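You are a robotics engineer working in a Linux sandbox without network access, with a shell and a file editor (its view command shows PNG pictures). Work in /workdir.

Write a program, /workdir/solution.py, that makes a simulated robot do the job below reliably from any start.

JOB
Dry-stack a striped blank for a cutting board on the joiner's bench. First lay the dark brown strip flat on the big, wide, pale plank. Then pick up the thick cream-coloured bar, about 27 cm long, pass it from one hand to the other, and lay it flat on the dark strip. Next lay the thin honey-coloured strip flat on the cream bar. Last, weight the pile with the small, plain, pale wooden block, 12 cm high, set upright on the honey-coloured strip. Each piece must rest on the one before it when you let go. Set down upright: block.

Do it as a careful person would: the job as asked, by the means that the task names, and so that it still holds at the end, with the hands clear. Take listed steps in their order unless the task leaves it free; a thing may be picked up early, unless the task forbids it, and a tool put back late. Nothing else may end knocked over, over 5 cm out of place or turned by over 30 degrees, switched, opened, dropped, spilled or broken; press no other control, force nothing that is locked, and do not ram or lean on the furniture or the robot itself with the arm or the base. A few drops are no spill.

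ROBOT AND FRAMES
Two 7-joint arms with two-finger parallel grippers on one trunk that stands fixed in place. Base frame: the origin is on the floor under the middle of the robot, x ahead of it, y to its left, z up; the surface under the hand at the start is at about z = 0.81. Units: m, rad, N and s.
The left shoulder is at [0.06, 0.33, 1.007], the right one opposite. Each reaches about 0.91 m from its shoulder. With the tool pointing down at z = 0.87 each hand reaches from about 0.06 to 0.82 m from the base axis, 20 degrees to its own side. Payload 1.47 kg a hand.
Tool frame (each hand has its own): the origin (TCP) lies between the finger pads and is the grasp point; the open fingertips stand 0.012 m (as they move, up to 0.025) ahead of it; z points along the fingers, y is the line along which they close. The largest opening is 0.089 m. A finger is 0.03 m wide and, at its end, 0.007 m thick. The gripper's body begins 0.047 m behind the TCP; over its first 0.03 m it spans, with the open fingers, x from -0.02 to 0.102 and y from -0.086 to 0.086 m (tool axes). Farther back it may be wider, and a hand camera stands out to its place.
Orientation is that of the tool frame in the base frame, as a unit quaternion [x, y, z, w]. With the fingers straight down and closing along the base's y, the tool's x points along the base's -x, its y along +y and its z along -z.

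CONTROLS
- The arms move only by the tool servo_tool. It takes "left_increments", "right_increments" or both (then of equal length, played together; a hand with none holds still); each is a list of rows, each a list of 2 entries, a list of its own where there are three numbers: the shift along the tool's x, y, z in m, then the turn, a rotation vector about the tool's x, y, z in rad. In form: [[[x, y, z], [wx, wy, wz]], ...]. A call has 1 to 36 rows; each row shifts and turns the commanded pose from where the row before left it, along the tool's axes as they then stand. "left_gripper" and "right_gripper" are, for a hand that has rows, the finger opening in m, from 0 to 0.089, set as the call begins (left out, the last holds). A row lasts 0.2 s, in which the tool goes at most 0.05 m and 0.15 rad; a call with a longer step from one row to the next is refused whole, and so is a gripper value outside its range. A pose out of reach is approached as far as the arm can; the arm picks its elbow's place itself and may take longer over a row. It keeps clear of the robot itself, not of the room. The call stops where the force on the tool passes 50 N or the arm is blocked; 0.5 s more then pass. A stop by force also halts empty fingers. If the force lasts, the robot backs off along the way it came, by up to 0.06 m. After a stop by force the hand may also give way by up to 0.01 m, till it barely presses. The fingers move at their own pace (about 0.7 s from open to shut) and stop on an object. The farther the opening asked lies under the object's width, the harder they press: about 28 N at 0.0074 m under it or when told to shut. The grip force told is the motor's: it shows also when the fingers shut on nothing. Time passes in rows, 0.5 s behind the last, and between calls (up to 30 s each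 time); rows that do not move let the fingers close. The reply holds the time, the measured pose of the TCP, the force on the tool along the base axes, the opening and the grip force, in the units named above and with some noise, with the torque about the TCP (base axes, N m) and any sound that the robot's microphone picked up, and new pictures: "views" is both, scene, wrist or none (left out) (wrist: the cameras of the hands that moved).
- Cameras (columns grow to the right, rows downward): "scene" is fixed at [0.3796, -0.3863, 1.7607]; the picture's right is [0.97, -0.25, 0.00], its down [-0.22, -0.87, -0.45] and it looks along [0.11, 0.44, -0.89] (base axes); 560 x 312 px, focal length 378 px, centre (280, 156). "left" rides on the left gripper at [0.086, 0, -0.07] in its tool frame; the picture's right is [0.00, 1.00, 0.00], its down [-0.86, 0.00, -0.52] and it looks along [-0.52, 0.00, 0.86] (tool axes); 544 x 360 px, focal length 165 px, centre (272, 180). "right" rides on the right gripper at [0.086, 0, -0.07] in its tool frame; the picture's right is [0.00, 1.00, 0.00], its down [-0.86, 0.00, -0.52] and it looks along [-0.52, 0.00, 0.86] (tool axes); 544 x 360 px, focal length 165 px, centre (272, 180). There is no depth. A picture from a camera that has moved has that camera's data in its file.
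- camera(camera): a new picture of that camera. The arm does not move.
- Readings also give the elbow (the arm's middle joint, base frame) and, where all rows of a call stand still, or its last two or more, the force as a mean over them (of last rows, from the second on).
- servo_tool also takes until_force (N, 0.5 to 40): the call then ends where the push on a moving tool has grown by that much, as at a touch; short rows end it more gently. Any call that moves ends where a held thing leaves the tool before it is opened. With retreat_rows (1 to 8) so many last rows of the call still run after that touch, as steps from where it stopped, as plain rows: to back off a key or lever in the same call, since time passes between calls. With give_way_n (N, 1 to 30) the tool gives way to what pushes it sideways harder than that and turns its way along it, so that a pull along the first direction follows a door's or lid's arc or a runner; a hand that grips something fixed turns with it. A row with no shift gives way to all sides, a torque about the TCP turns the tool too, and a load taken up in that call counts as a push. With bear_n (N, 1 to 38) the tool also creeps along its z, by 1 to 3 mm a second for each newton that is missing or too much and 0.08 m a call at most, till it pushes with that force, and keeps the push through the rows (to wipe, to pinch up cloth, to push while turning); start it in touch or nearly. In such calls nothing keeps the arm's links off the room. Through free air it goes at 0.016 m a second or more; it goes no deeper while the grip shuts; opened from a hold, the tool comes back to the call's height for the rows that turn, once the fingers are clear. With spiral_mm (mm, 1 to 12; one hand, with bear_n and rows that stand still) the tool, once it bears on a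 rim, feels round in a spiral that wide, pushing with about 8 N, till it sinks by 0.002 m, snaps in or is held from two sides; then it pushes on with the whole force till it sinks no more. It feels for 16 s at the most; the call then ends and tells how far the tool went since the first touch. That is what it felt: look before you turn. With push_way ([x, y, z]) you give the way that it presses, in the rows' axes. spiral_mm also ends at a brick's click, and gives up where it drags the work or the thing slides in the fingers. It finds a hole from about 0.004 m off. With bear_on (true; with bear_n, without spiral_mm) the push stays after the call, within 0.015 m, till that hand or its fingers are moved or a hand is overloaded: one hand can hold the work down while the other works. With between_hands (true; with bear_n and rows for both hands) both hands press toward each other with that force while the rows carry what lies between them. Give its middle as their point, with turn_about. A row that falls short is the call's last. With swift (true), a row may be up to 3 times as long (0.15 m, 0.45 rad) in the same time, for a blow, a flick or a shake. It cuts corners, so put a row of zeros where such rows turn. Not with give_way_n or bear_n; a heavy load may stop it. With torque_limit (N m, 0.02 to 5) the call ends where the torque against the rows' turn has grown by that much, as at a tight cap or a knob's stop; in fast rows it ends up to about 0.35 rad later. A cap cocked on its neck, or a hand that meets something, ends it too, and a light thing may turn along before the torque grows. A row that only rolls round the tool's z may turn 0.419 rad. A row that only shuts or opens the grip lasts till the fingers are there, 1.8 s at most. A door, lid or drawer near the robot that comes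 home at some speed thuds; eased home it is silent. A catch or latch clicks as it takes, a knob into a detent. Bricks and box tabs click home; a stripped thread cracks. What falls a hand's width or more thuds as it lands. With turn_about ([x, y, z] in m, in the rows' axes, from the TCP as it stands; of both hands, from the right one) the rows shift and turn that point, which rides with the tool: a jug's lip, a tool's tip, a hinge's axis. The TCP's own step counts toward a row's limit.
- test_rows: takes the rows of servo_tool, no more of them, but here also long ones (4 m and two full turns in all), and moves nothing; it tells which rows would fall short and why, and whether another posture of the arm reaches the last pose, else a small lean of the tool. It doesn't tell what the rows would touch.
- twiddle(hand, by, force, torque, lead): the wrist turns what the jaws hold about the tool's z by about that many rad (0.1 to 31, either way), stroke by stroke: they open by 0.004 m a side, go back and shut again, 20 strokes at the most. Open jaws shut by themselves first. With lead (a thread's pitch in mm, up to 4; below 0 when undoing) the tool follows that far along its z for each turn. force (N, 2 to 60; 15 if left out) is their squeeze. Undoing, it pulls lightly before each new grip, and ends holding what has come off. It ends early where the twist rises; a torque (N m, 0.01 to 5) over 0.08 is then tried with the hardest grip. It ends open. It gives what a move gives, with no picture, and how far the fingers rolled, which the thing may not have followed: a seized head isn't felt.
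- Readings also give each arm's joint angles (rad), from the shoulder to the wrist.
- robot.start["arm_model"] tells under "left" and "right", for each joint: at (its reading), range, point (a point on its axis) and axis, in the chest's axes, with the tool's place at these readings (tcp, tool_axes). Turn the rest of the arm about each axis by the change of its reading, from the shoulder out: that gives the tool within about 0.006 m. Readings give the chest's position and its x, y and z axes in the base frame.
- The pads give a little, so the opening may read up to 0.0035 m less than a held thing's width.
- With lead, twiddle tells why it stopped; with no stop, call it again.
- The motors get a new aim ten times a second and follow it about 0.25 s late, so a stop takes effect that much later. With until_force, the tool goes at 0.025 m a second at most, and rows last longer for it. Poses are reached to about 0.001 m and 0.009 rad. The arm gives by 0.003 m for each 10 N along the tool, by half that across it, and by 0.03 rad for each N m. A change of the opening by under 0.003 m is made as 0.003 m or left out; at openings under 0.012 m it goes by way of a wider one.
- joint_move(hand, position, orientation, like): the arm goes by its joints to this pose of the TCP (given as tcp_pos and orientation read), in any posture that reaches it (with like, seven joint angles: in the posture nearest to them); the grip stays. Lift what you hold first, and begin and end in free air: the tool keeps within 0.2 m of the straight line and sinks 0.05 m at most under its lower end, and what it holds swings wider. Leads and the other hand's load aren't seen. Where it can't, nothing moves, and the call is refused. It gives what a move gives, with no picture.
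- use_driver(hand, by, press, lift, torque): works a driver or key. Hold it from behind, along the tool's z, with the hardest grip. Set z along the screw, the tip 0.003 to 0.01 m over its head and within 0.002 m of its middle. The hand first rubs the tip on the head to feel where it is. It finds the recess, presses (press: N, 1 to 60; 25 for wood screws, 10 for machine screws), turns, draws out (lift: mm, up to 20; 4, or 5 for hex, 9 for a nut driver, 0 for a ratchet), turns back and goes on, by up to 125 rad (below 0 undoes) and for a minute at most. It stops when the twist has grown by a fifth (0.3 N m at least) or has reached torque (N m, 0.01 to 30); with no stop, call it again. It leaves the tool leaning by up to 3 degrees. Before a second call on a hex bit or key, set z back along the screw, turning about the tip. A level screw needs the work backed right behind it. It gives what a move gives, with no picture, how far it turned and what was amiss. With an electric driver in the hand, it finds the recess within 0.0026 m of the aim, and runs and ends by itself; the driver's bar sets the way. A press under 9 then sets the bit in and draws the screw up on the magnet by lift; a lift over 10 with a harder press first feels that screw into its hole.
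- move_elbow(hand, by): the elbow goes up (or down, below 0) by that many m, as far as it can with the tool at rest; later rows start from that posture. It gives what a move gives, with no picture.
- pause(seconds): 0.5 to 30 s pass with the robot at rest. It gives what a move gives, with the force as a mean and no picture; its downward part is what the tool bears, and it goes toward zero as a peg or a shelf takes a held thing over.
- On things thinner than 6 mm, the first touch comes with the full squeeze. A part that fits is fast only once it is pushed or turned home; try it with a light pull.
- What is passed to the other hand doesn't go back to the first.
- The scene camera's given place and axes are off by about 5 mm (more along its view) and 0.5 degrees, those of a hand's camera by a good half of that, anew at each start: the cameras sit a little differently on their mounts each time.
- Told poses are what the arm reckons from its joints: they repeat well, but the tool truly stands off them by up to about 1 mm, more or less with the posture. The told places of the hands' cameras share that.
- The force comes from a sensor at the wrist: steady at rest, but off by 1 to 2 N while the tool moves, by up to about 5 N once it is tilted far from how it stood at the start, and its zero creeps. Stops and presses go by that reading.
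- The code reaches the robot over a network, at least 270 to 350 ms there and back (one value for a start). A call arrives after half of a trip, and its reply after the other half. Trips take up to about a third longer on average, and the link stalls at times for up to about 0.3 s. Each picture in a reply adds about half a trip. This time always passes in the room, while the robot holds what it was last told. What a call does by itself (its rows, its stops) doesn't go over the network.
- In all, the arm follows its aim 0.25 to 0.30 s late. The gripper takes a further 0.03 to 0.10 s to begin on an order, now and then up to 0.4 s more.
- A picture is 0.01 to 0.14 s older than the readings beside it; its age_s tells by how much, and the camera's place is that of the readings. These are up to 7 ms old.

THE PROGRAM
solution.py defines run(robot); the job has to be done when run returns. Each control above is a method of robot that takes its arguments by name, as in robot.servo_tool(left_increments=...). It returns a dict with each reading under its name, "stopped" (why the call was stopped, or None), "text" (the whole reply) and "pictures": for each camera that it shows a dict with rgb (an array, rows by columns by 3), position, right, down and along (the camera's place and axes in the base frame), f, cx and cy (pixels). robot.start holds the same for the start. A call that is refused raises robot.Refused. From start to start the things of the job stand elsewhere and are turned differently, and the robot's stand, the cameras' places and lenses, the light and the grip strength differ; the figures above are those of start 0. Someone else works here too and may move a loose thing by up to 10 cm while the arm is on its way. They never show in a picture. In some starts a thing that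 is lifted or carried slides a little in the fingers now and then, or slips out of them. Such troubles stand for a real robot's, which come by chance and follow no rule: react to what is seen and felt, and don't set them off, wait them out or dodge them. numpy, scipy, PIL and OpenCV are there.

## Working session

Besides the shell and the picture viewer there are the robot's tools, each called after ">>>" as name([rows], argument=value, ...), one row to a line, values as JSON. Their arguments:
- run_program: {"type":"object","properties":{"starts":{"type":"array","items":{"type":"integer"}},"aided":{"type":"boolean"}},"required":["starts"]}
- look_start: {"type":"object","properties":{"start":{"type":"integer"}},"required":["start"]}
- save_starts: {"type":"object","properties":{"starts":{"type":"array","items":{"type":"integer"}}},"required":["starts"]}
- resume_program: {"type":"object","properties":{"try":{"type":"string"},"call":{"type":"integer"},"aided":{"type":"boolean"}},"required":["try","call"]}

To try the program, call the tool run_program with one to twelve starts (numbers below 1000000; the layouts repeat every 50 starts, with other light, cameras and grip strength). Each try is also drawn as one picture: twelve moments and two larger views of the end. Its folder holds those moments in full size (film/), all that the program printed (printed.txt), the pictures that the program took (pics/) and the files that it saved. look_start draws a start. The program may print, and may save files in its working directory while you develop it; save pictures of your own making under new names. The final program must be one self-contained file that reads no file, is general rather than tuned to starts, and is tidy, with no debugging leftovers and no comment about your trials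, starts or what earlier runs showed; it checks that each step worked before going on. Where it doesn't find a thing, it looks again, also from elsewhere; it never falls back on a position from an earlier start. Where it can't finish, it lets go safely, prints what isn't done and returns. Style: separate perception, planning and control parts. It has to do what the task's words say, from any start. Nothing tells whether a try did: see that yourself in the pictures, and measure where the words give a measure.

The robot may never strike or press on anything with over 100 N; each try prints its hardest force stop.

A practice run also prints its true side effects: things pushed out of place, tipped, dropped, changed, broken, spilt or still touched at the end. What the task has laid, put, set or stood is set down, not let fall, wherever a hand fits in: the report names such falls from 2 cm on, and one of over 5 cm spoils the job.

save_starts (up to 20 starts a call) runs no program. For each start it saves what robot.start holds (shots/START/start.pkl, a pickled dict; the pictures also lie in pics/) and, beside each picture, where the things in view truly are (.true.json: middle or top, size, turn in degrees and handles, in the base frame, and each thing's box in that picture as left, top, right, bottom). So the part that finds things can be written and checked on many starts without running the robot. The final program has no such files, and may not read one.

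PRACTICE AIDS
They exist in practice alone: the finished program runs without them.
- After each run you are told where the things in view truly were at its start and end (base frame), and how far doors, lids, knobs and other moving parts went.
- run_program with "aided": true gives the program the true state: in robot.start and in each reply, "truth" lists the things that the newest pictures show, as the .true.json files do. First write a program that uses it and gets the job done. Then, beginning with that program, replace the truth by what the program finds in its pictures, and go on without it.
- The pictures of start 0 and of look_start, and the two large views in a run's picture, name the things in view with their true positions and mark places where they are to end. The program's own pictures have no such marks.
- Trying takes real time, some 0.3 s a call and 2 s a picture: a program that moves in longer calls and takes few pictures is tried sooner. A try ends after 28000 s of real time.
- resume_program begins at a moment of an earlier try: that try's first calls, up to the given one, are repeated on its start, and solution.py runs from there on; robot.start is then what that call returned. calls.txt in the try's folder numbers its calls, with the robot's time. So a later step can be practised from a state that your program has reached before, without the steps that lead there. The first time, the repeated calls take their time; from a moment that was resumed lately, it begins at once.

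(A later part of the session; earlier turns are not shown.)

```bash
cd /workdir && cat src/00_head.py src/10_geometry.py src/40_control.py
```

```text
"""Dry-stack a cutting-board blank: dark strip, cream bar, honey strip, block.

The file has five parts:
  geometry    poses, boxes and the shape of the arms
  perception  finds the pieces and the clutter in the pictures of the hand cameras
  planning    chooses grasps and paths by simulating the arms
  control     drives the robot
  job         the steps in their order, each checked before the next
"""
from contextlib import suppress
from copy import copy
from dataclasses import dataclass, replace
from functools import cache
from itertools import product

import cv2
import numpy as np
from scipy import fft, ndimage, optimize
from scipy.spatial.transform import Rotation

HANDS = ("left", "right")
SIDE = {"left": 1.0, "right": -1.0}
OTHER = {"left": "right", "right": "left"}
UP = np.array([0.0, 0.0, 1.0])
WIDE_OPEN = 0.089

BENCH_Z = 0.81
BENCH_AREA = ((0.14, 1.00), (-0.62, 0.80))      # x and y range that is searched and mapped
NEAREST_BENCH_FRONT = 0.24                      # x of the bench's front edge, till it has been measured
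BENCH_DEPTH = 0.61                              # from the front edge to the wall
RACK_SETBACK, RACK_Z = 0.335, 1.16              # the timber rack overhangs all beyond this, above this height


@dataclass(frozen=True)
class Piece:
    """A wooden cuboid. `tint` is its colour against the plank's: log brightness, redness, saturation."""
    name: str
    size: tuple
    tint: tuple
    tint_spread: tuple


PLANK = Piece("plank", (0.66, 0.20, 0.020), (0.0, 0.0, 0.0), (0.45, 0.04, 0.03))
WALNUT = Piece("dark strip", (0.28, 0.05, 0.014), (-0.75, 0.149, 0.015), (0.45, 0.05, 0.06))
BAR = Piece("cream bar", (0.27, 0.06, 0.022), (0.0, 0.0, 0.0), (0.55, 0.04, 0.03))
OAK = Piece("honey strip", (0.24, 0.05, 0.014), (-0.37, -0.06, 0.127), (0.55, 0.05, 0.04))
BLOCK = Piece("block", (0.07, 0.04, 0.120), (-0.20, 0.052, 0.025), (0.90, 0.05, 0.04))
PILE = (PLANK, WALNUT, BAR, OAK, BLOCK)         # from the bottom up; the last size of each ends vertical


class Trouble(Exception):
    """A step went wrong in a way that a fresh look and another try may mend."""


# ======================================================================================
# Geometry. Poses are 4 x 4 matrices; most functions also take stacks of them.
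# ======================================================================================

def pose_of(position=(0.0, 0.0, 0.0), rotation=np.eye(3)):
    position, rotation = np.asarray(position, float), np.asarray(rotation, float)
    pose = np.zeros(np.broadcast_shapes(position.shape[:-1], rotation.shape[:-2]) + (4, 4))
    pose[..., :3, :3], pose[..., :3, 3], pose[..., 3, 3] = rotation, position, 1.0
    return pose


def transposed(matrix):
    return np.swapaxes(matrix, -1, -2)


def inverse(pose):
    rotation = transposed(pose[..., :3, :3])
    return pose_of(-(rotation @ pose[..., :3, 3:])[..., 0], rotation)


def transform(pose, points):
    return points @ transposed(pose[..., :3, :3]) + pose[..., None, :3, 3]


def turn(vector):
    """Rotation matrices of rotation vectors."""
    vector = np.asarray(vector, float)
    return Rotation.from_rotvec(vector.reshape(-1, 3)).as_matrix().reshape(vector.shape[:-1] + (3, 3))


def turn_vector(rotation):
    """Rotation vectors of rotation matrices."""
    return Rotation.from_matrix(rotation.reshape(-1, 3, 3)).as_rotvec().reshape(rotation.shape[:-1])


def yaw_turn(angle):
    return turn(np.multiply.outer(angle, UP))


def shifted(pose, shift):
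    return pose_of(pose[..., :3, 3] + shift, pose[..., :3, :3])


def twisted(pose, twist):
    """The pose shifted and turned about its own origin, both in the base frame's axes."""
    return pose_of(pose[:3, 3] + twist[..., :3], turn(twist[..., 3:]) @ pose[:3, :3])


def unit(vectors):
    return vectors / np.maximum(np.linalg.norm(vectors, axis=-1, keepdims=True), 1e-9)


def swing_between(first, last):
    """Rotation vectors of the shortest turns that take unit vectors onto others."""
    normal = np.cross(first, last)
    angle = np.arctan2(np.linalg.norm(normal, axis=-1), np.sum(first * last, axis=-1))
    return unit(normal) * angle[..., None]


def backed(pose, distance):
    """A tool pose drawn back along its fingers."""
    return shifted(pose, -np.asarray(distance) * pose[..., :3, 2])


def tool_rotation(heading, lean, spin):
    """Fingers leaning from straight down towards `heading`; spin 0 has the camera under them (degrees)."""
    heading, lean, spin = np.radians([heading, lean, spin])
    return yaw_turn(heading) @ turn([0.0, np.pi - lean, 0.0]) @ yaw_turn(-spin)


@dataclass(frozen=True, eq=False)
class Box:
    """A piece at a pose."""
    piece: Piece
    pose: np.ndarray

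    @property
    def centre(self):
        return self.pose[:3, 3]

    @property
    def axes(self):
        return self.pose[:3, :3]

    @property
    def half(self):
        return np.array(self.piece.size) / 2

    @property
    def vertical(self):
        """Index of the axis that is nearest to the vertical."""
        return int(np.argmax(np.abs(self.axes[2])))

    @property
    def long_way(self):
        """The longer of the two level axes."""
        return self.axes[:, np.argmax(self.half * (np.arange(3) != self.vertical))]

    @property
    def tilt(self):
        """Angle from the attitude that the piece has in the pile."""
        return np.arccos(min(1.0, abs(self.axes[2, 2])))

    @property
    def bottom(self):
        return self.centre[2] - np.abs(self.axes[2]) @ self.half

    @property
    def top(self):
        return self.centre[2] + np.abs(self.axes[2]) @ self.half

    @property
    def level_axes(self):
        """The axes as they would stand with the box lying evenly on its lowest face."""
        upward = self.axes[:, self.vertical] * np.sign(self.axes[2, self.vertical])
        return turn(swing_between(upward, UP)) @ self.axes

    @property
    def corners(self):
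        return transform(self.pose, self.half * list(product((-1, 1), repeat=3)))

    def at(self, pose):
        return replace(self, pose=pose)

    def named_like(self, other):
        """The same box, with its axes given the senses that are nearest to another's."""
        senses = np.array([(1, 1, 1), (1, -1, -1), (-1, 1, -1), (-1, -1, 1)])
        return self.at(pose_of(self.centre, self.axes * senses[np.argmax(senses @ np.diag(self.axes.T @ other.axes))]))

    def distance(self, points):
        """Signed distance of points from the surface."""
        beyond = np.abs(np.tensordot(self.axes, points - self.centre, (0, -1))).T - self.half
        x, y, z = beyond.T
        outside = np.sqrt(np.maximum(x, 0.0) ** 2 + np.maximum(y, 0.0) ** 2 + np.maximum(z, 0.0) ** 2)
        return outside + np.minimum(np.maximum(np.maximum(x, y), z), 0.0)

    def hides(self, eye, points):
        """Whether the box lies between `eye` and each point."""
        origin, way = (eye - self.centre) @ self.axes, (points - eye) @ self.axes
        way = np.where(np.abs(way) < 1e-9, 1e-9, way)
        near, far = (-self.half - origin) / way, (self.half - origin) / way
        enters, leaves = np.minimum(near, far).max(axis=-1), np.maximum(near, far).min(axis=-1)
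        return (enters < leaves) & (leaves > 0.0) & (enters < 0.99)

    def edge_points(self, spacing, margin=0.0):
        """Points on the twelve edges in the box's frame, and the index of the axis each edge follows."""
        points, follows = [], []
        for axis in range(3):
            reach = self.half[axis] - margin
            steps = np.linspace(-reach, reach, max(2, int(2 * reach / spacing) + 1))
            for signs in product((-1, 1), repeat=2):
                edge = np.tile(np.insert(signs, axis, 0) * self.half, (len(steps), 1))
                edge[:, axis] = steps
                points.append(edge)
                follows += [axis] * len(steps)
        return np.concatenate(points), np.array(follows)


def gap_between(first, second):
    """How far a box has moved: the mean way from each of its corners to the nearest of the other's."""
    return np.linalg.norm(first.corners[:, None] - second.corners, axis=2).min(axis=1).mean()


def finger_advance(opening):
    """How far the linkage has carried the fingers forward from where they stand when wide open."""
    sideways = 0.0355 - (WIDE_OPEN - np.asarray(opening)) / 2
    return np.sqrt(0.055 ** 2 - sideways ** 2) - 0.042


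def fingertip_depth(opening):
    return 0.012 + finger_advance(opening)


@cache
def hand_spheres(opening):
    """The hand as rows of x, y, z, radius in the tool frame."""
    gap, ahead = opening / 2, finger_advance(opening)
    blades = [(edge * (0.015 - radius), gap + radius, z + ahead, radius) for edge in (-1, 0, 1)
              for z, radius in ((0.0084, 0.0036), (-0.001, 0.0062), (-0.016, 0.008))]
    links = [(0.0, gap + 0.014, ahead - 0.036, 0.015), (0.0, gap + 0.027, ahead - 0.052, 0.016),
             (0.0, 0.045, -0.078, 0.026), (0.0, 0.018, -0.070, 0.023), (0.0, 0.025, -0.110, 0.036)]
    middle = [(0.086, 0.0, -0.072, 0.024), (0.055, 0.0, -0.110, 0.020), (0.0, 0.0, -0.145, 0.041),
              (-0.048, 0.0, -0.120, 0.027), (-0.048, 0.0, -0.160, 0.027), (0.0, 0.0, -0.195, 0.043),
              (0.0, 0.0, -0.257, 0.050)]
    mirror = np.array([1, -1, 1, 1])
    return np.concatenate([blades, blades * mirror, links, links * mirror, middle])


class Arm:
    """Kinematics and bulk of one arm, for whole stacks of joint vectors."""

    # Link, then x, y, z from the shoulder with all joints of the left arm at zero, then radius.
    BULK = np.array([
        (2, 0.052, 0.000, 0.293, 0.060), (3, 0.052, -0.050, 0.293, 0.052), (3, -0.025, -0.020, 0.340, 0.057),
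        (3, -0.025, 0.000, 0.410, 0.050), (3, -0.025, 0.000, 0.470, 0.048), (4, -0.025, 0.025, 0.510, 0.045),
        (4, -0.025, 0.055, 0.555, 0.038), (4, -0.025, 0.060, 0.595, 0.038), (4, -0.025, 0.050, 0.635, 0.044),
        (5, -0.025, -0.020, 0.635, 0.048), (5, -0.065, -0.010, 0.650, 0.050)])

    def __init__(self, hand, start):
        model = start["arm_model"][hand]
        chest = pose_of(start["chest position"], np.transpose(start["chest axes"]))
        self.points = transform(chest, np.array(model["point"], float))
        self.axes = unit(np.array(model["axis"], float) @ chest[:3, :3].T)
        self.tool = chest @ pose_of(model["tcp"], Rotation.from_matrix(np.transpose(model["tool_axes"])).as_matrix())
        self.at, self.limits = np.array(model["at"]), np.array(model["range"])
        self.shoulder = self.points[0]
        self.bulk_links = self.BULK[:, 0].astype(int)
        at_zero = self.shoulder + self.BULK[:, 1:4] * (1.0, SIDE[hand], 1.0)
        self.bulk = transform(inverse(self.links(np.zeros(7))[self.bulk_links]), at_zero[:, None])
        self.column = [(*self.shoulder[:2], self.shoulder[2] + z, 0.075) for z in (-0.18, -0.09, 0.0)]

    def links(self, joints):
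        """How each link has moved from where the model has it."""
        turns = turn((joints - self.at)[..., None] * self.axes)
        links = pose_of(self.points - (turns @ self.points[..., None])[..., 0], turns)
        for k in range(1, 7):
            links[..., k, :, :] = links[..., k - 1, :, :] @ links[..., k, :, :]
        return links

    def spheres(self, joints):
        """Rows of x, y, z, radius from the elbow to the wrist."""
        centres = transform(self.links(joints)[..., self.bulk_links, :, :], self.bulk)[..., 0, :]
        return np.concatenate([centres, np.broadcast_to(self.BULK[:, 4:], centres.shape[:-1] + (1,))], axis=-1)

    def strain(self, joints, miss):
        """Cost of standing near a joint's end, stretched out, with the wrist bent backwards, or off the goal."""
        play = np.minimum(joints - self.limits[:, 0], self.limits[:, 1] - joints).min(axis=1)
        return (1.5 * np.maximum(1 - play / 0.25, 0.0) ** 2 + 8 * np.maximum(0.85 - joints[:, 3], 0.0)
                + 1.5 * np.clip(0.4 - joints[:, 5], 0.0, 0.6) + 2000 * np.maximum(miss - 0.002, 0.0))

    def follow(self, joints, targets):
        """Joints after a small step to the target poses with least joint motion, and the miss in metres."""
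        free = np.ones(joints.shape)
        for _ in range(3):
            links = self.links(joints)
            tool = links[:, 6] @ self.tool
            spin = targets[:, :3, :3] @ transposed(tool[:, :3, :3])
            error = np.concatenate([targets[:, :3, 3] - tool[:, :3, 3],
                                    (spin - transposed(spin))[:, (2, 0, 1), (1, 2, 0)] / 2], axis=1)
            axes = (links[..., :3, :3] @ self.axes[..., None])[..., 0]
            levers = tool[:, None, :3, 3] - transform(links, self.points[:, None])[:, :, 0]
            columns = np.concatenate([np.cross(axes, levers), axes], axis=2) * free[..., None]
            step = columns @ np.linalg.solve(transposed(columns) @ columns + 2e-5 * np.eye(6), error[..., None])
            wanted = joints + np.clip(step[..., 0], -0.5, 0.5)
            joints = np.clip(wanted, *self.limits.T)
            free *= joints == wanted
        return joints, np.linalg.norm(error * (1, 1, 1, 0.2, 0.2, 0.2), axis=1)


def placed_spheres(pose, spheres):
    """Rows of x, y, z, radius carried from a pose's frame into the base frame."""
    centres = transform(pose, spheres[..., :3])
    return np.concatenate([centres, np.broadcast_to(spheres[..., 3:], centres.shape[:-1] + (1,))], axis=-1)


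# ======================================================================================
# Control. Paths become rows for the servo; touches, grips and pictures are single calls.
# ======================================================================================

FREE_PACE, CARRY_PACE, CLOSE_PACE = 0.035, 0.025, 0.012     # metres a row; a row may turn four times that in radians
TOUCH_FORCE, RUB_FORCE = 5.0, 10.0
STILL = [[0.0, 0.0, 0.0], [0.0, 0.0, 0.0]]


def eased(path, pace):
    """Cut a path into calls, each a stack of poses, one for a row, that starts and ends slowly."""
    shifts = np.diff(path[:, :3, 3], axis=0)
    turns = turn_vector(transposed(path[:-1, :3, :3]) @ path[1:, :3, :3])
    efforts = np.maximum(np.linalg.norm(shifts, axis=1), np.linalg.norm(turns, axis=1) / 4) / pace + 1e-9
    marks = np.append(0.0, np.cumsum(efforts))
    calls = int(np.ceil(marks[-1] / 34))
    rows = int(np.ceil(marks[-1] / calls)) + 2
    speeds = np.minimum(3, np.minimum(np.arange(1, rows + 1), np.arange(rows, 0, -1)))
    for call in range(calls):
        reached = (call + np.cumsum(speeds) / speeds.sum()) * marks[-1] / calls
        k = np.minimum(np.searchsorted(marks, reached) - 1, len(efforts) - 1)
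        shares = ((reached - marks[k]) / efforts[k])[:, None]
        yield pose_of(path[k, :3, 3] + shares * shifts[k], path[k, :3, :3] @ turn(shares * turns[k]))


class Body:
    """The robot: its latest readings, and the moves that the job is made of."""

    def __init__(self, robot):
        self.robot, self.readings = robot, robot.start
        self.arms = {hand: Arm(hand, robot.start) for hand in HANDS}

    def pose(self, hand):
        return pose_of(self.readings[f"{hand}_tcp_pos"],
                       Rotation.from_quat(self.readings[f"{hand}_orientation"]).as_matrix())

    def joints(self, hand):
        return np.array(self.readings[f"{hand}_joint angles"])

    def opening(self, hand):
        return float(np.clip(self.readings[f"{hand}_opening"], 0.0, WIDE_OPEN))

    def upward_force(self, hand):
        return self.readings[f"{hand}_contact_force"][2]

    def spheres(self, hand):
        return np.concatenate([self.arms[hand].spheres(self.joints(hand)),
                               placed_spheres(self.pose(hand), hand_spheres(self.opening(hand)))])

    def picture(self, hand):
        return self.robot.camera(camera=hand)["pictures"][hand]

    def follow(self, hand, path, pace, **options):
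        """Move along a path; any stop or shortfall is trouble."""
        for poses in eased(path, pace):
            stopped = self._servo(hand, poses, **options)
            if stopped:
                raise Trouble(f"the {hand} hand was stopped: {stopped}")
            if np.linalg.norm(self.pose(hand)[:3, 3] - poses[-1, :3, 3]) > 0.006:
                raise Trouble(f"the {hand} hand fell short of its goal")

    def go(self, hand, goal, pace, **options):
        self.follow(hand, np.array([self.pose(hand), goal]), pace, **options)

    def unwind(self, hand, goal):
        """Go by the joints to a pose in free air, in a posture like that of the start, if the robot can."""
        with suppress(self.robot.Refused):
            self.readings = self.robot.joint_move(
                hand=hand, position=goal[:3, 3].tolist(), like=list(self.robot.start[f"{hand}_joint angles"]),
                orientation=Rotation.from_matrix(goal[:3, :3]).as_quat().tolist())

    def feel_towards(self, hand, goal, pace):
        """Move straight towards a goal till something is touched. Tells whether something was."""
        return any(self._servo(hand, poses, until_force=TOUCH_FORCE)
                   for poses in eased(np.array([self.pose(hand), goal]), pace))

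    def rub(self, hand, shift, lift):
        """From a touch, move level by `shift` while bearing down, then rise by `lift`."""
        pose = self.pose(hand)
        bearing = {"bear_n": RUB_FORCE, "push_way": (-pose[2, :3]).tolist()}
        self._servo(hand, np.array([pose] * 3), **bearing)
        for step, options in ((shift, bearing), (lift * UP, {})):
            with suppress(Trouble):     # under load the hand lags behind its aim
                self.go(hand, shifted(self.pose(hand), step), CLOSE_PACE / 2, **options)

    def set_fingers(self, hand, opening):
        self._call(**{f"{hand}_increments": [STILL], f"{hand}_gripper": float(np.clip(opening, 0.0, WIDE_OPEN))})

    def holds(self, hand, width):
        return -0.005 < self.opening(hand) - width < 0.003

    def _servo(self, hand, poses, **options):
        before = np.concatenate([self.pose(hand)[None], poses[:-1]])
        steps = inverse(before) @ poses
        rows = np.stack([steps[:, :3, 3], turn_vector(steps[:, :3, :3])], axis=1)
        return self._call(**{f"{hand}_increments": rows.tolist()}, **options)

    def _call(self, **arguments):
        try:
            self.readings = self.robot.servo_tool(**arguments)
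        except self.robot.Refused as refusal:
            raise Trouble(f"a move was refused: {refusal}") from refusal
        return self.readings["stopped"]
```

```bash
cd /workdir && cat src/25_scene.py
```

```text
def settled(box, others):
    """The box as it would come to rest, at its place and heading, on the bench and on the others."""
    order = [axis for axis in range(3) if axis != box.vertical]
    level = box.level_axes
    spans = [np.linspace(-1, 1, int(box.half[axis] / 0.002)) * (box.half[axis] - 0.003) for axis in order]
    under = np.array(list(product(*spans))) @ level.T[order]
    floor = np.full(len(under), BENCH_Z)
    for other in others:
        if other.top < box.bottom + 0.05:
            at_its_height = (box.centre + under) * (1, 1, 0) + other.centre[2] * UP
            floor = np.where(other.distance(at_its_height) < 0, np.maximum(floor, other.top), floor)
    plane = optimize.linprog(UP, A_ub=-(under + UP), b_ub=-floor, bounds=(None, None)).x
    normal = unit(np.append(-plane[:2], 1.0))
    height = plane[2] + box.half[box.vertical] / normal[2]
    return box.at(pose_of((*box.centre[:2], height), turn(swing_between(UP, normal)) @ level))


def area_round(box, radius):
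    """The x and y range that holds the box wherever it lies within `radius` of its place."""
    reach = radius + np.hypot(*np.sort(box.half)[1:])
    return [(middle - reach, middle + reach) for middle in box.centre[:2]]


def refit(box, views, others):
    """A resting box fitted where it was, or somewhere along its length, and its evidence."""
    return best_of([refine(box, views, others, slide=slide) for slide in (0.0, 0.03, 0.11)], views, others)


def relocate(box, views, others):
    """Find a box again where it was or, on strong evidence alone, pushed some way over the same surface."""
    stayed = refit(box, views, others)
    if stayed[1].sure:
        return stayed
    area = area_round(box, PUSH_REACH)
    moved, evidence = search(box.piece, views, others, area, ATTITUDES[box.vertical], box.bottom, count=3)[0]
    if evidence.sure and evidence.beats(stayed[1]) and gap_between(moved, box) < PUSH_REACH + 0.02:
        return moved.named_like(box), evidence
    return stayed


def nudge(box, views, others):
    """A resting box corrected from close by, and its evidence. Its far end is too aslant to correct it lengthwise."""
    freedom = np.array([[*0.001 * box.long_way, 0, 0, 0], [*0.01 * np.cross(UP, box.long_way), 0, 0, 0],
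                        [0, 0, 0, *0.03 * UP]])
    return best_of(fit_edges([box], views, freedom, others), views, others)


def gripped(box, tool, views, others):
    """A held box corrected for sliding and tipping between the pads, if the pictures show it.

    Its top may be hidden by the hand, so it is judged by its edges alone, and the least slip is the likeliest.
    A strip's ends show too poorly from the hand to tell a slide along it, and it lies as safely with one.
    """
    def merit(candidate):
        slip = np.linalg.norm(candidate.corners - box.corners, axis=1).mean()
        return weigh(candidate, views, others).edges - 4 * slip

    across, lengthwise, pivot = tool[:3, 1], box.axes[:, np.argmax(box.half)], tool[:3, 3]
    if box.piece is BLOCK:
        play, slips = (0.01, 0.05), product(0.012 * np.arange(-1, 5), (-0.012, 0.0, 0.012), [0.0])
    else:
        play, slips = (0.001, 0.15), product((0.0, 0.008, 0.016), [0.0], 0.08 * np.arange(-3, 4))
    freedom = (np.kron(np.eye(2), [across, lengthwise, np.cross(across, lengthwise)])
               * np.array([[0.002, play[0], 0.01, play[1], 0.02, 0.02]]).T)
    poses = [pose_of(pivot - sink * UP + creep * np.cross(across, UP), turn(tip * across)) @ shifted(box.pose, -pivot)
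             for sink, creep, tip in slips]
    best = max((fit_edges([box.at(pose)], views, freedom, others)[0] for pose in poses), key=merit)
    return best if merit(best) > 0.2 else box


def has_room(box, others):
    """Whether a box reaches neither into the bench nor into another."""
    points = transform(box.pose, box.edge_points(0.01)[0])
    return box.bottom > BENCH_Z - 0.004 and all(other.distance(points).min() > -0.004 for other in others)


def find_fallen(piece, views, others, area):
    """Search an area for a piece that may have toppled, and may lie or lean on the others or on the clutter."""
    attitudes = ATTITUDES if piece is BLOCK else ATTITUDES[2:]
    highest = max(BENCH_Z + 0.04, *(box.top for box in others if box.piece is not BLOCK))
    resting, propped = [], []
    for attitude, floor in product(attitudes, np.arange(BENCH_Z, highest + 0.01, 0.018)):
        standing = np.abs(attitude[2]) @ piece.size > 0.1       # then its top is found, and may hang over the others
        for box in top_face_candidates(piece, attitude, floor, views, area, () if standing else others, 2):
            leans = turn(LEANS @ np.delete(box.axes.T, box.vertical, axis=0))
            poses = pose_of(box.centre + standing * box.half[2] * (UP - leans @ UP), leans @ box.axes)
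            propped += [fit_edges([box.at(pose)], views, ANYHOW, others, WIDE_REACHES)[0] for pose in poses]
            box, = fit_edges([settled(box, others)], views, ON_A_SURFACE, others, WIDE_REACHES)
            resting.append(settled(refine(settled(box, others), views, others), others))
    propped = [refine(box, views, others, ANYHOW) for box, _ in ranked(propped, views, others)[:8]]
    resting = best_of(resting, views, others)
    propped = best_of([resting[0], *(box for box in propped if has_room(box, others))], views, others)
    return propped if propped[1].beats(resting[1]) else resting


def fallen_from(box, before):
    """The box with its third axis told from its opposite: it still points up, or away from the foot it toppled over."""
    away = (box.centre - before.centre) * (1, 1, 0) if before.vertical == 2 else before.axes[:, 2]
    sense = np.copysign(1.0, box.axes[:, 2] @ (UP if box.vertical == 2 else away))
    return box.at(pose_of(box.centre, box.axes * (1.0, sense, sense)))


def find_again(box, views, others):
    """Find a piece after a setback: at its last place, else fallen near that, else on the best evidence anywhere."""
    best = relocate(box, views, others)
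    if not best[1].certain:
        fallen, evidence = find_fallen(box.piece, views, others, area_round(box, FALL_REACH))
        if evidence.sure and evidence.beats(best[1]):
            best = fallen_from(fallen, box), evidence
    if not best[1].sure:
        fallen, evidence = find_fallen(box.piece, views, others, BENCH_AREA)
        if evidence.certain:
            best = fallen_from(fallen, box), evidence
    return best


def bench_front(views, boxes):
    """The x of the bench's front edge, where the dark floor gives way to the lighter top."""
    x, y = np.meshgrid(np.arange(0.18, 0.42, 0.003), np.arange(-0.45, 0.70, 0.01), indexing="ij")
    points = np.dstack([x, y, np.full(x.shape, BENCH_Z)])
    rise, looks = 0.0, 50
    for view in views:
        brightness, seen = lookup(view.tints, view.project(points)[0])[..., 0], view.shows(points, boxes)
        seen = seen[4:] & seen[:-4]
        rise, looks = rise + (seen * (brightness[4:] - brightness[:-4])).sum(axis=1), looks + seen.sum(axis=1)
    rise = rise / looks
    return x[rise.argmax() + 2, 0] if rise.max() > 0.4 else NEAREST_BENCH_FRONT


def smoothed_costs(costs, small_step=0.15, jump=1.5):
    """Semi-global matching: add to each cost that of the best profile leading to it from four sides."""
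    total = np.zeros_like(costs)
    for axis in (0, 1):
        lines = np.moveaxis(costs, axis, 0)
        count = lines.shape[1]
        lines = np.concatenate([lines, lines[::-1]], axis=1)
        for k in range(1, len(lines)):
            before = lines[k - 1] - lines[k - 1].min(axis=-1, keepdims=True)
            stepped = cv2.erode(before, np.ones((1, 3), np.uint8)) + small_step
            lines[k] += np.minimum(np.minimum(before, stepped), jump)
        total += np.moveaxis(lines[:, :count] + lines[::-1, count:], 0, axis)
    return total


def stereo_heights(view, partners):
    """At half resolution, the height of what each pixel shows, and whether that is sure."""
    def halved(source):
        return cv2.resize(np.dstack([source.colour, source.clear]), None, fx=0.5, fy=0.5, interpolation=cv2.INTER_AREA)

    def plane_to_picture(source, height):
        lens = np.column_stack([np.eye(3, 2) * source.f / 2, np.append(source.middle / 2 - 0.25, 1.0)])
        return lens @ source.pose[:3, :3].T @ np.column_stack([np.eye(3, 2), height * UP - source.eye])

    def detail(image, local_share=1.0):
        return cv2.transform(np.abs(image - local_share * cv2.blur(image, (5, 5))), np.float32([[1, 2, 2, 0]]))

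    own, theirs = halved(view), [halved(partner) for partner in partners]
    contrast = cv2.blur(detail(own), (5, 5)) + 0.04
    levels, costs = BENCH_Z + np.arange(-0.008, 0.21, 0.008), []
    for level in levels:
        total = looks = np.zeros_like(contrast)
        for partner, image in zip(partners, theirs):
            warp = plane_to_picture(view, level) @ np.linalg.inv(plane_to_picture(partner, level))
            warped = cv2.warpPerspective(image, warp, own.shape[1::-1])
            shown = warped[..., 3] * own[..., 3] > 0.99
            total, looks = total + shown * np.minimum(detail(warped - own, 0.8) / contrast, 1.0), looks + shown
        costs.append((cv2.blur(total, (3, 3)) + 0.1) / (cv2.blur(looks, (3, 3)) + 0.2))
    costs = smoothed_costs(np.dstack(costs))
    heights = levels[costs.argmin(axis=2)]
    rival = np.where(np.abs(levels - heights[..., None]) > 0.04, costs, np.inf).min(axis=2)
    downward = unit(view.rays()[::2, ::2])[..., 2] < -0.2
    return heights, (rival - costs.min(axis=2) > 0.6) & (own[..., 3] > 0.99) & downward


class Clutter:
    """All that stands on the bench besides the pieces, as a height map with its distance field."""

    STEP = 0.01
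    CORNER = np.array([BENCH_AREA[0][0], BENCH_AREA[1][0], BENCH_Z])
    SHAPE = (*(round((high - low) / 0.01) for low, high in BENCH_AREA), 36)

    def __init__(self, heights):
        self.heights = np.broadcast_to(heights, self.SHAPE[:2])
        solid = self.cells()[..., 2] < self.heights[..., None]
        solid[0, 0, 0] = True
        depth = ndimage.distance_transform_edt(solid)
        self.field = self.STEP * np.where(solid, 0.5 - depth, ndimage.distance_transform_edt(~solid) - 0.5)

    @classmethod
    def cells(cls):
        return cls.CORNER + cls.STEP * (np.moveaxis(np.indices(cls.SHAPE), 0, -1) + 0.5)

    @classmethod
    def seen_in(cls, views, boxes):
        """A cell is filled where the views that put a surface there outvote those that see through it."""
        cells = cls.cells()[:, :, 3:18]
        filled, empty = np.zeros((2, *cells.shape[:3]))
        for view in views:
            partners = [other for other in views if other is not view and other.camera is view.camera
                        and other.pose[:3, 2] @ view.pose[:3, 2] > 0.9]
            if not partners:
                continue
            heights, sure = stereo_heights(view, partners)
            sure &= ~view.covered_by(boxes)[::2, ::2]
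            readings = lookup(np.float32(np.dstack([heights, sure])), view.project(cells)[0] / 2)
            height, voting = np.moveaxis(readings, -1, 0)
            above = np.where(voting > 0.99, cells[..., 2] - height, -1.0)
            empty += above > 0.012
            filled += (above < 0.005) & (above > -0.025)
        lumps, count = ndimage.label((filled >= 2) & (filled >= 0.7 * empty))
        standing = np.bincount(lumps[:, :, :7].ravel(), minlength=count + 1) >= 12
        return cls((standing[lumps] * (lumps > 0) * (cells[..., 2] + cls.STEP / 2)).max(axis=2))

    def distance(self, points):
        index = np.clip((points - self.CORNER) / self.STEP, 0, np.subtract(self.SHAPE, 1)).astype(int)
        return self.field[index[..., 0], index[..., 1], index[..., 2]]
```

```bash
cd /workdir && cat src/30_planning.py
```

```text
# ======================================================================================
# Planning. Many ways to make a move are rehearsed on a model of the arm; the cheapest is taken.
# A cost near 1 means "close to something"; beyond HOPELESS a move is not made.
# ======================================================================================

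HOPELESS = 25.0
FREE_TRAVEL = 0.7           # about what a journey costs with nothing in its way
LIFT = 0.026
CAMERA_GAZE = unit(np.array([-0.52, 0.0, 0.86]))
SLACKS = (0.008, 0.013, 0.021, 0.034)       # by how much the fingers may be wider open than a piece is wide
HOVER = 0.018               # a piece waits this far over its place for a last look
AWKWARD = 10.0              # a piece that costs more to take is first brought into the open
OPEN_SETBACK = 0.18         # the open part of the bench lies about this far behind its front edge
DRAG_OPENING, DRAG_HOVER = 0.02, 0.04

SCOUTING = [(0.47, 0.07)]                                               # first routes draw back to an x, and rise
SEARCHING = list(product((np.inf, 0.52, 0.44), (0.0, 0.03, 0.07, 0.13)))
WAYPOINT_SPREAD = np.array([0.04, 0.04, 0.02, 0.15, 0.08, 0.08, 0.08])  # position, share of the turn made, extra tilt


class Room:
    """What one arm has to keep clear of."""

    def __init__(self, front, clutter, boxes, robot_spheres):
        self.clutter, self.boxes, self.robot_spheres = clutter, list(boxes), np.float32(robot_spheres)
        self.front, self.rack, self.wall = front, front + RACK_SETBACK, front + BENCH_DEPTH

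    def without(self, piece):
        room = copy(self)
        room.boxes = [box for box in self.boxes if box.piece is not piece]
        return room

    def robot_distance(self, points):
        centres, radii = self.robot_spheres[:, :3], self.robot_spheres[:, 3]
        powers = (centres ** 2).sum(axis=1) - (radii + 0.04) ** 2 - np.float32(2 * points.reshape(-1, 3)) @ centres.T
        nearest = powers.argmin(axis=1).reshape(points.shape[:-1])
        return np.linalg.norm(points - centres[nearest], axis=-1) - radii[nearest]

    def crowding(self, spheres, margin):
        """Cost of each set of spheres. A sphere wants room by its size, and `margin` at the least.

        Spheres without size are a load, whose middle wants to stay well over the bench.
        """
        points, radii = spheres[..., :3], spheres[..., 3]
        x, z = points[..., 0], points[..., 2]
        solid = z - BENCH_Z
        for box in self.boxes:
            low = z - radii < box.top + 0.03
            solid[low] = np.minimum(solid[low], box.distance(points[low]))
        rack = np.hypot(np.maximum(self.rack - x, 0.0), np.maximum(RACK_Z - z, 0.0))
        clutter = np.minimum(self.clutter.distance(points), self.wall - x)
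        *tight, near = ((1 - (distance - radii) / wanted).max(axis=-1, initial=0.0) for distance, wanted in (
            (solid, np.clip(0.6 * radii, margin, 0.03)), (rack, 0.015), (self.robot_distance(points), 0.02),
            (clutter, 0.03)))
        brink = ((self.front + 0.11 - x) * (radii == 0)).sum(axis=-1) / np.maximum((radii == 0).sum(axis=-1), 1)
        return (sum(2 * share ** 2 + 30 * np.maximum(share - 1, 0.0) for share in tight) + 1.5 * near ** 4
                + 15 * np.clip(brink, 0.0, 0.15))


def straight_paths(starts, goals, steps=4):
    shares = np.linspace(0.0, 1.0, steps + 1)
    turns = turn_vector(transposed(starts[:, :3, :3]) @ goals[:, :3, :3])
    return pose_of(starts[:, None, :3, 3] + shares[:, None] * (goals - starts)[:, None, :3, 3],
                   starts[:, None, :3, :3] @ turn(shares[:, None] * turns[:, None]))


def plain_routes(starts, goals, limit, rise):
    """Six waypoints each: rise, draw back, cross over while turning, reach out, come down."""
    routes = np.zeros((len(goals), 6, 7))
    routes[:, :3, :3], routes[:, 3:, :3], routes[:, 3:, 3] = starts[:, None, :3, 3], goals[:, None, :3, 3], 1.0
    routes[:, 1:5, 2] = np.maximum(routes[:, 1:5, 2], routes[..., 2].min(axis=1, keepdims=True) + rise)
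    routes[:, 2:4, 0] = np.minimum(routes[:, 2:4, 0], limit)
    return routes


def varied(routes, count, rng):
    """Variants of each route, with a run of its inner waypoints moved at random."""
    shape = (len(routes), count, 1)
    first, last = np.sort(rng.integers(1, 5, (2, *shape)), axis=0)
    moved = (np.arange(6) >= first) & (np.arange(6) <= last)
    moves = rng.normal(size=(*shape, 7)) * (rng.random((*shape, 7)) < 0.4) * 3.0 ** rng.uniform(-1, 1, (*shape, 1))
    return routes[:, None] + moved[..., None] * moves * WAYPOINT_SPREAD


def route_paths(starts, goals, axes, long_way, routes, spacing):
    """Evenly spaced poses along routes. The tool turns about one of its own axes while that axis swings over."""
    starts, goals = starts[:, :3, :3], goals[:, :3, :3]
    swing = swing_between((starts @ axes[..., None])[..., 0], (goals @ axes[..., None])[..., 0])
    twist = np.sum(turn_vector(transposed(starts) @ turn(-swing) @ goals) * axes, axis=-1)
    twist = (twist - long_way * 2 * np.pi * np.sign(twist))[:, None] * axes
    legs = np.diff(routes, axis=1)
    turning = np.linalg.norm(np.hstack([swing, twist]), axis=1, keepdims=True) * np.abs(legs[..., 3])
    efforts = np.linalg.norm(legs[..., :3], axis=2) + 0.12 * (turning + np.linalg.norm(legs[..., 4:], axis=2)) + 1e-9
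    marks = np.cumsum(efforts, axis=1)
    reached = np.linspace(0.0, marks[:, -1], int(np.median(marks[:, -1]) / spacing) + 4, axis=1)
    points = routes[:, :1] + np.clip(1 + (reached[..., None] - marks[:, None]) / efforts[:, None], 0.0, 1.0) @ legs
    share = points[..., 3:4]
    return pose_of(points[..., :3], turn(points[..., 4:]) @ turn(share * swing[:, None]) @ starts[:, None]
                   @ turn(share * twist[:, None]))


class Rehearsal:
    """Many imagined copies of one arm, each making its own moves and summing their cost."""

    def __init__(self, arm, joints, poses, costs):
        self.arm, self.joints, self.poses, self.costs = arm, np.array(joints), np.array(poses), np.array(costs, float)

    def take(self, index):
        return Rehearsal(self.arm, self.joints[index], self.poses[index], self.costs[index])

    def along(self, paths, room, bulk, margin, bounds=HOPELESS):
        """Follow the paths; `bulk` has for each copy the spheres of hand and load in the tool frame.

        A copy gives up when its cost passes its bound, and pays for the steps that it leaves out.
        """
        worst = np.zeros(len(paths))
        for step in range(1, paths.shape[1]):
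            live = self.costs + worst < bounds
            self.costs[~live] += 1.0
            if not live.any():
                continue
            poses = paths[live, step]
            joints, miss = self.arm.follow(self.joints[live], poses)
            crowding = 0.0 if room is None else room.crowding(
                np.hstack([placed_spheres(poses, bulk[live]), self.arm.spheres(joints)]), margin)
            way = (np.linalg.norm(poses[:, :3, 3] - paths[live, step - 1, :3, 3], axis=1)
                   + 0.06 * np.abs(joints - self.joints[live]).sum(axis=1))
            self.costs[live] += way * (0.5 + 3 * crowding)
            worst[live] = np.maximum(worst[live], 0.5 * crowding + self.arm.strain(joints, miss))
            self.joints[live] = joints
        self.costs, self.poses = self.costs + worst, paths[:, -1]

    def straight(self, goals, room, bulk, margin=0.003):
        self.along(straight_paths(self.poses, goals), room, bulk, margin)

    def travel(self, goals, room, bulk, patience, axes=UP, ways=(0, 1)):
        """Go to the goals, turning the short or the long way round, and give the paths.

        The routes are bettered till `patience` rounds in a row bring little. With no patience the way is
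        only scouted: it tests the arm's joints, but not the room.
        """
        before, rng = self.take(slice(None)), np.random.default_rng(0)
        active, axes = np.arange(len(goals)), np.broadcast_to(axes, (len(goals), 3))
        routes = np.stack([plain_routes(self.poses, goals, *kind) for kind in (SEARCHING if patience else SCOUTING)], 1)
        ways = np.broadcast_to(ways, (len(goals), np.shape(ways)[-1]))
        routes, ways = np.repeat(routes, ways.shape[1], axis=1), np.tile(ways, routes.shape[1])
        self.costs, self.poses = np.full(len(goals), np.inf), goals
        paths, best_routes, best_ways = [None] * len(goals), routes[:, 0].copy(), ways[:, 0].copy()
        record, idle_rounds = np.inf, 0
        while True:
            index = np.repeat(active, routes.shape[1])
            copies, routes, ways = before.take(index), routes.reshape(-1, 6, 7), ways.ravel()
            tried = route_paths(copies.poses, goals[index], axes[index], ways, routes, 0.025 if patience else 0.06)
            copies.along(tried, room if patience else None, bulk[index], 0.02, np.minimum(self.costs[index], HOPELESS))
            winners = copies.costs.reshape(len(active), -1).argmin(axis=1) + np.searchsorted(index, active)
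            for k, best in zip(active, winners):
                if copies.costs[best] <= self.costs[k]:
                    self.costs[k], self.joints[k] = copies.costs[best], copies.joints[best]
                    paths[k], best_routes[k], best_ways[k] = tried[best], routes[best], ways[best]
            active = np.flatnonzero(before.costs + FREE_TRAVEL < min(self.costs.min(), HOPELESS))
            idle_rounds += 1
            if self.costs.min() < 0.9 * record:
                record, idle_rounds = self.costs.min(), 0
            if not len(active) or idle_rounds >= patience:
                return paths
            variants = 96 // len(active) + 1
            routes, ways = varied(best_routes[active], variants, rng), np.repeat(best_ways[active], variants)


@dataclass(frozen=True, eq=False)
class Grasp:
    """A way to take a piece."""
    pose: np.ndarray            # of the tool, in the piece's frame
    width: float
    opening: float              # of the fingers as they come
    stand_off: float            # the hand comes and goes by a point this far back along its fingers
    cost: float


@dataclass(frozen=True, eq=False)
class Spot:
    """Where a piece is to end, and a pose beside and over that from which its support shows."""
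    target: np.ndarray
    beside: np.ndarray
    cost: float


def grasp_options(box):
    """Grasps across each narrow level side, anywhere along the piece, at any lean, with the camera either way."""
    for vertical, closing in product(np.flatnonzero(np.abs(box.axes[2]) > 0.5), (0, 1)):
        width, height = 2 * box.half[closing], box.half[vertical]
        if closing == vertical or width > WIDE_OPEN - 0.015:
            continue
        up, across = np.eye(3)[vertical] * np.sign(box.axes[2, vertical]), np.eye(3)[closing]
        along = np.cross(across, up)
        length, tall = np.abs(along) @ box.half, height > 0.04
        slope = abs(box.axes[2, closing] / box.axes[2, vertical])       # of a piece that leans sideways
        offsets = [offset for offset in (0.0, 0.02, 0.035, 0.05, 0.065, 0.085, 0.1) if offset < length - 0.018]
        leans = np.radians([0, 15, 30, 42, 54, 66, 78] if tall else [0, 12, 24, 34, 44, 52])
        for offset, lean, facing, stand_off, slack in product(
                {*offsets, *-np.array(offsets)}, {*leans, *-leans}, (1, -1), (0.12, 0.06), SLACKS):
            fingers = np.sin(lean) * along - np.cos(lean) * up
            lowest = 0.0025 - height + fingertip_depth(width) * np.cos(lean) + 0.015 * abs(np.sin(lean))
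            position = offset * along + max(lowest + slope * (slack / 2 + 0.007), height - 0.033) * up
            if tall:
                position -= fingers * max(0.0, np.abs(fingers) @ box.half + fingers @ position - 0.032)
            rotation = np.column_stack([np.cross(facing * across, fingers), facing * across, fingers])
            opening = min(width + slack, WIDE_OPEN)
            gaze = np.arccos(-up @ rotation @ CAMERA_GAZE)
            cost = (offset / 0.06) ** 2 + 0.35 * lean ** 2 + 0.006 / (opening - width) + 2 * max(gaze - 0.85, 0.0) ** 2
            yield Grasp(pose_of(position, rotation), width, opening, stand_off, cost + 0.05 / stand_off - 0.4)


def spots_on(support, box, shift=0.0):
    """The ways to set a piece on the middle of a support, or `shift` along it. Only the block may stand across."""
    axes = support.level_axes
    centre = (support.centre + shift * axes[:, 0]) * (1, 1, 0) + (support.top + box.half[2]) * UP
    spots = []
    for quarters, side in product(range(0, 4, 1 if box.piece is BLOCK else 2), (1, -1)):
        target = pose_of(centre, yaw_turn(quarters * np.pi / 2) @ axes)
        spots.append(Spot(target, shifted(target, side * 0.08 * axes[:, 1] + 0.03 * UP), 0.6 * (quarters % 2)))
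    return spots


def spots_in_the_open(box, room):
    """Ways to lay a toppled piece on the clearest part of the bench's front, with its top towards the robot."""
    places = np.array([(room.front + OPEN_SETBACK, y, BENCH_Z + box.half[box.vertical])
                       for y in np.arange(-0.3, 0.3, 0.02)])
    clearance = np.min([thing.distance(places) for thing in (room.clutter, *room.boxes)], axis=0)
    place = places[np.argmax(np.minimum(clearance, 0.13) - 0.1 * np.abs(places[:, 1]))]
    turns = np.radians([120, 160, 200, 240]) - np.arctan2(box.axes[1, 2], box.axes[0, 2])
    targets = pose_of(place, yaw_turn(turns) @ box.level_axes)
    return [Spot(target, shifted(target, 0.03 * UP), 0.0) for target in targets]


def intrusion(grasp, spot, hand):
    """Cost of a hand reaching into the other hand's half of a piece that is passed over at this spot."""
    spheres = placed_spheres(grasp.pose, hand_spheres(grasp.opening))
    towards_other = -SIDE[hand] * np.sign(spot.target[1, 0])
    return 300 * max(0.0, (towards_other * spheres[:, 0] + spheres[:, 3]).max() + 0.012)


def with_room_to_take(spot, piece, taker, room):
    """The spot, moved along the pile to where a hand has room to take a piece that is offered beside it."""
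    def fitness(grasp):
        return grasp.cost + intrusion(grasp, spot, taker)

    def moved(shift):
        beside = shifted(spot.beside, shift * spot.target[:3, 0])
        crowding = room.crowding(placed_spheres(beside, hands), 0.003)
        return Spot(spot.target, beside, spot.cost + 6 * abs(shift) + np.median(crowding))

    grasps = sorted(grasp_options(Box(piece, spot.target)), key=fitness)[:40]
    hands = np.array([placed_spheres(grasp.pose, hand_spheres(grasp.opening)) for grasp in grasps])
    return min(map(moved, np.linspace(-0.12, 0.12, 7)), key=lambda option: option.cost)


def rehearse_put(rehearsal, room, piece, grasps, spots, offer, patience):
    """Carry the pieces beside their spots and, unless they are to be offered, set them down. Gives the paths."""
    poses = np.array([grasp.pose for grasp in grasps])
    rim = np.pad(Box(piece, np.eye(4)).edge_points(0.035)[0], ((0, 0), (0, 1)))
    loaded = np.hstack([[hand_spheres(grasp.width) for grasp in grasps], placed_spheres(inverse(poses), rim)])
    empty = np.array([hand_spheres(grasp.opening) for grasp in grasps])
    paths = rehearsal.travel(np.array([spot.beside for spot in spots]) @ poses, room, loaded, patience, poses[:, 2, :3])
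    if not offer:
        targets = np.array([spot.target for spot in spots]) @ poses
        rehearsal.straight(shifted(targets, HOVER * UP), room, loaded, margin=0.008)
        rehearsal.straight(targets, room, empty)
    rehearsal.straight(backed(rehearsal.poses, [[grasp.stand_off] for grasp in grasps]), room, empty)
    return paths


@dataclass(frozen=True, eq=False)
class Plan:
    """A rehearsed move: its cost, its first path, and the grasp that it was rehearsed with."""
    cost: float
    path: np.ndarray = None
    grasp: Grasp = None


def plan_travel(start, room, goals):
    """The way of an empty hand to one of the goals; the earlier ones are preferred."""
    rehearsal = start.take([0] * len(goals))
    rehearsal.costs += np.arange(len(goals))
    paths = rehearsal.travel(np.array(goals), room, np.array([hand_spheres(WIDE_OPEN)] * len(goals)), patience=8)
    return Plan(rehearsal.costs.min(), paths[rehearsal.costs.argmin()])


def plan_put(start, hand, room, piece, grasp, spots, offer=False):
    """The way of a held piece to beside the best of the spots, to be set down there or offered to the other hand."""
    def rehearse(chosen, patience):
        rehearsal = start.take([0] * len(chosen))
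        rehearsal.costs += [spots[k].cost + offer * intrusion(grasp, spots[k], hand) for k in chosen]
        paths = rehearse_put(rehearsal, room, piece, [grasp] * len(chosen), [spots[k] for k in chosen], offer, patience)
        return rehearsal.costs, paths

    if offer:
        spots = [with_room_to_take(spot, piece, OTHER[hand], room) for spot in spots]
    costs, paths = rehearse(np.argsort(rehearse(range(len(spots)), 0)[0])[:4], 12)
    return Plan(costs.min(), paths[costs.argmin()], grasp)


def plan_pick(start, hand, room, later_room, box, spots, tried, offer=False, lift=LIFT, to_beat=HOPELESS):
    """The best grasp for taking a piece to one of the spots, and the path to where the hand looks at it.

    Grasps are sifted thrice: by the hand's room alone, by scouting with the arm, and by a full rehearsal.
    Those like the tool poses in `tried` count as worse.
    """
    def at_a_glance(poses, room):
        wrists = np.linalg.norm(backed(poses, 0.247)[:, :3, 3] - start.arm.shoulder, axis=1)
        return room.crowding(placed_spheres(poses, bulk), 0.003) + 100 * ((wrists > 0.715) | (wrists < 0.15))

    def rehearse(chosen, patience):
        which, where, long_way = np.unravel_index(chosen, guesses.shape)
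        rehearsal = start.take([0] * len(chosen))
        rehearsal.costs += costs[which, where]
        paths = rehearsal.travel(stand_offs[which], room, bulk[which], patience, ways=long_way[:, None])
        rehearsal.straight(holds[which], room, bulk[which])
        rehearsal.straight(shifted(rehearsal.poses, lift * UP), later_room, bulk[which])
        rehearse_put(rehearsal, later_room, box.piece, [grasps[k] for k in which], [spots[k] for k in where],
                     offer, patience)
        return [Plan(*parts) for parts in zip(rehearsal.costs, paths, [grasps[k] for k in which])]

    if offer:
        spots = [with_room_to_take(spot, box.piece, OTHER[hand], later_room) for spot in spots]
    grasps = list(grasp_options(box))
    poses = np.array([grasp.pose for grasp in grasps])
    bulk = np.array([hand_spheres(grasp.opening) for grasp in grasps])
    holds = box.pose @ poses
    stand_offs = backed(holds, [[grasp.stand_off] for grasp in grasps])
    costs = np.array([[grasp.cost + spot.cost + (offer and intrusion(grasp, spot, hand)) for spot in spots]
                      for grasp in grasps])
    shut = placed_spheres(holds, np.array([hand_spheres(grasp.width) for grasp in grasps]))
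    costs[(room.robot_distance(shut[..., :3]) < shut[..., 3]).any(axis=1)] += HOPELESS
    for pose in tried:
        costs += 2 * np.exp(-np.linalg.norm((holds - pose) * (4, 4, 4, 30), axis=(1, 2)))[:, None]
    guesses = costs + (at_a_glance(holds, room) + at_a_glance(stand_offs, room))[:, None] + np.column_stack(
        [at_a_glance((spot.beside if offer else spot.target) @ poses, later_room) for spot in spots])
    by_opening = guesses.reshape(-1, len(SLACKS), len(spots))
    by_opening[by_opening > by_opening.min(axis=1, keepdims=True)] = np.inf
    guesses = np.dstack([guesses, guesses])                 # turning the short way round, and the long way

    scouted = np.full(guesses.size, np.inf)
    for batch in np.array_split(np.argsort(guesses, axis=None, kind="stable"), guesses.size // 200 + 1):
        if guesses.flat[batch[0]] > min(to_beat, scouted.min() + 1.0):
            break
        scouted[batch] = [plan.cost for plan in rehearse(batch, 0)]
    best = Plan(to_beat)
    for batch in np.argsort(scouted)[:24].reshape(-1, 4):
        if scouted[batch[0]] > best.cost - 0.6:
            break
        best = min([best, *rehearse(batch, 8)], key=lambda plan: plan.cost)
    return best


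def roomier_shift(box, room):
    """The slide, clear all the way and rather towards the robot, after which a flat piece is easiest to take."""
    grasps = sorted(grasp_options(box), key=lambda grasp: grasp.cost)[:60]
    hands = placed_spheres(box.pose @ [grasp.pose for grasp in grasps],
                           np.array([hand_spheres(grasp.opening) for grasp in grasps]))
    rim = transform(box.pose, box.edge_points(0.01)[0])
    rim = rim[rim[:, 2] > box.centre[2]]

    def cost(shift):
        swept = rim + np.linspace(0.3, 1.0, 5)[:, None, None] * shift
        clearance = min(thing.distance(swept).min() for thing in (room.clutter, *room.boxes))
        return (room.crowding(hands + (*shift, 0.0), 0.003).min() + 400 * max(0.012 - clearance, 0.0)
                + 8 * np.linalg.norm((box.centre + shift)[:2] - (room.front + OPEN_SETBACK, -0.1)))

    headings = yaw_turn(np.radians(np.arange(0, 360, 15)))[:, :, 0]
    return min((heading * length for heading, length in product(headings, (0.03, 0.06, 0.1))), key=cost)


def plan_drag(start, room, box, shift):
    """The path to where the fingertips hover over a flat piece, to press on its middle and draw it by `shift`."""
    def rehearse(presses, patience):
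        rehearsal, bulk = start.take([0] * len(presses)), np.array([hand_spheres(DRAG_OPENING)] * len(presses))
        paths = rehearsal.travel(shifted(presses, DRAG_HOVER * UP), room, bulk, patience)
        for step in (0.0, shift, shift + DRAG_HOVER * UP):
            rehearsal.straight(shifted(presses, step), room.without(box.piece), bulk)
        return rehearsal.costs, paths

    axes = np.array([tool_rotation(*angles) for angles in product(range(-90, 91, 30), (15, 35, 55), (0, 180))])
    lowest_corner = fingertip_depth(DRAG_OPENING) * axes[..., 2] - 0.015 * np.sign(axes[:, 2, :1]) * axes[..., 0]
    presses = pose_of(box.centre + box.half[box.vertical] * UP - lowest_corner, axes)
    costs, paths = rehearse(presses[np.argsort(rehearse(presses, 0)[0])[:6]], 8)
    return Plan(costs.min(), paths[costs.argmin()])
```

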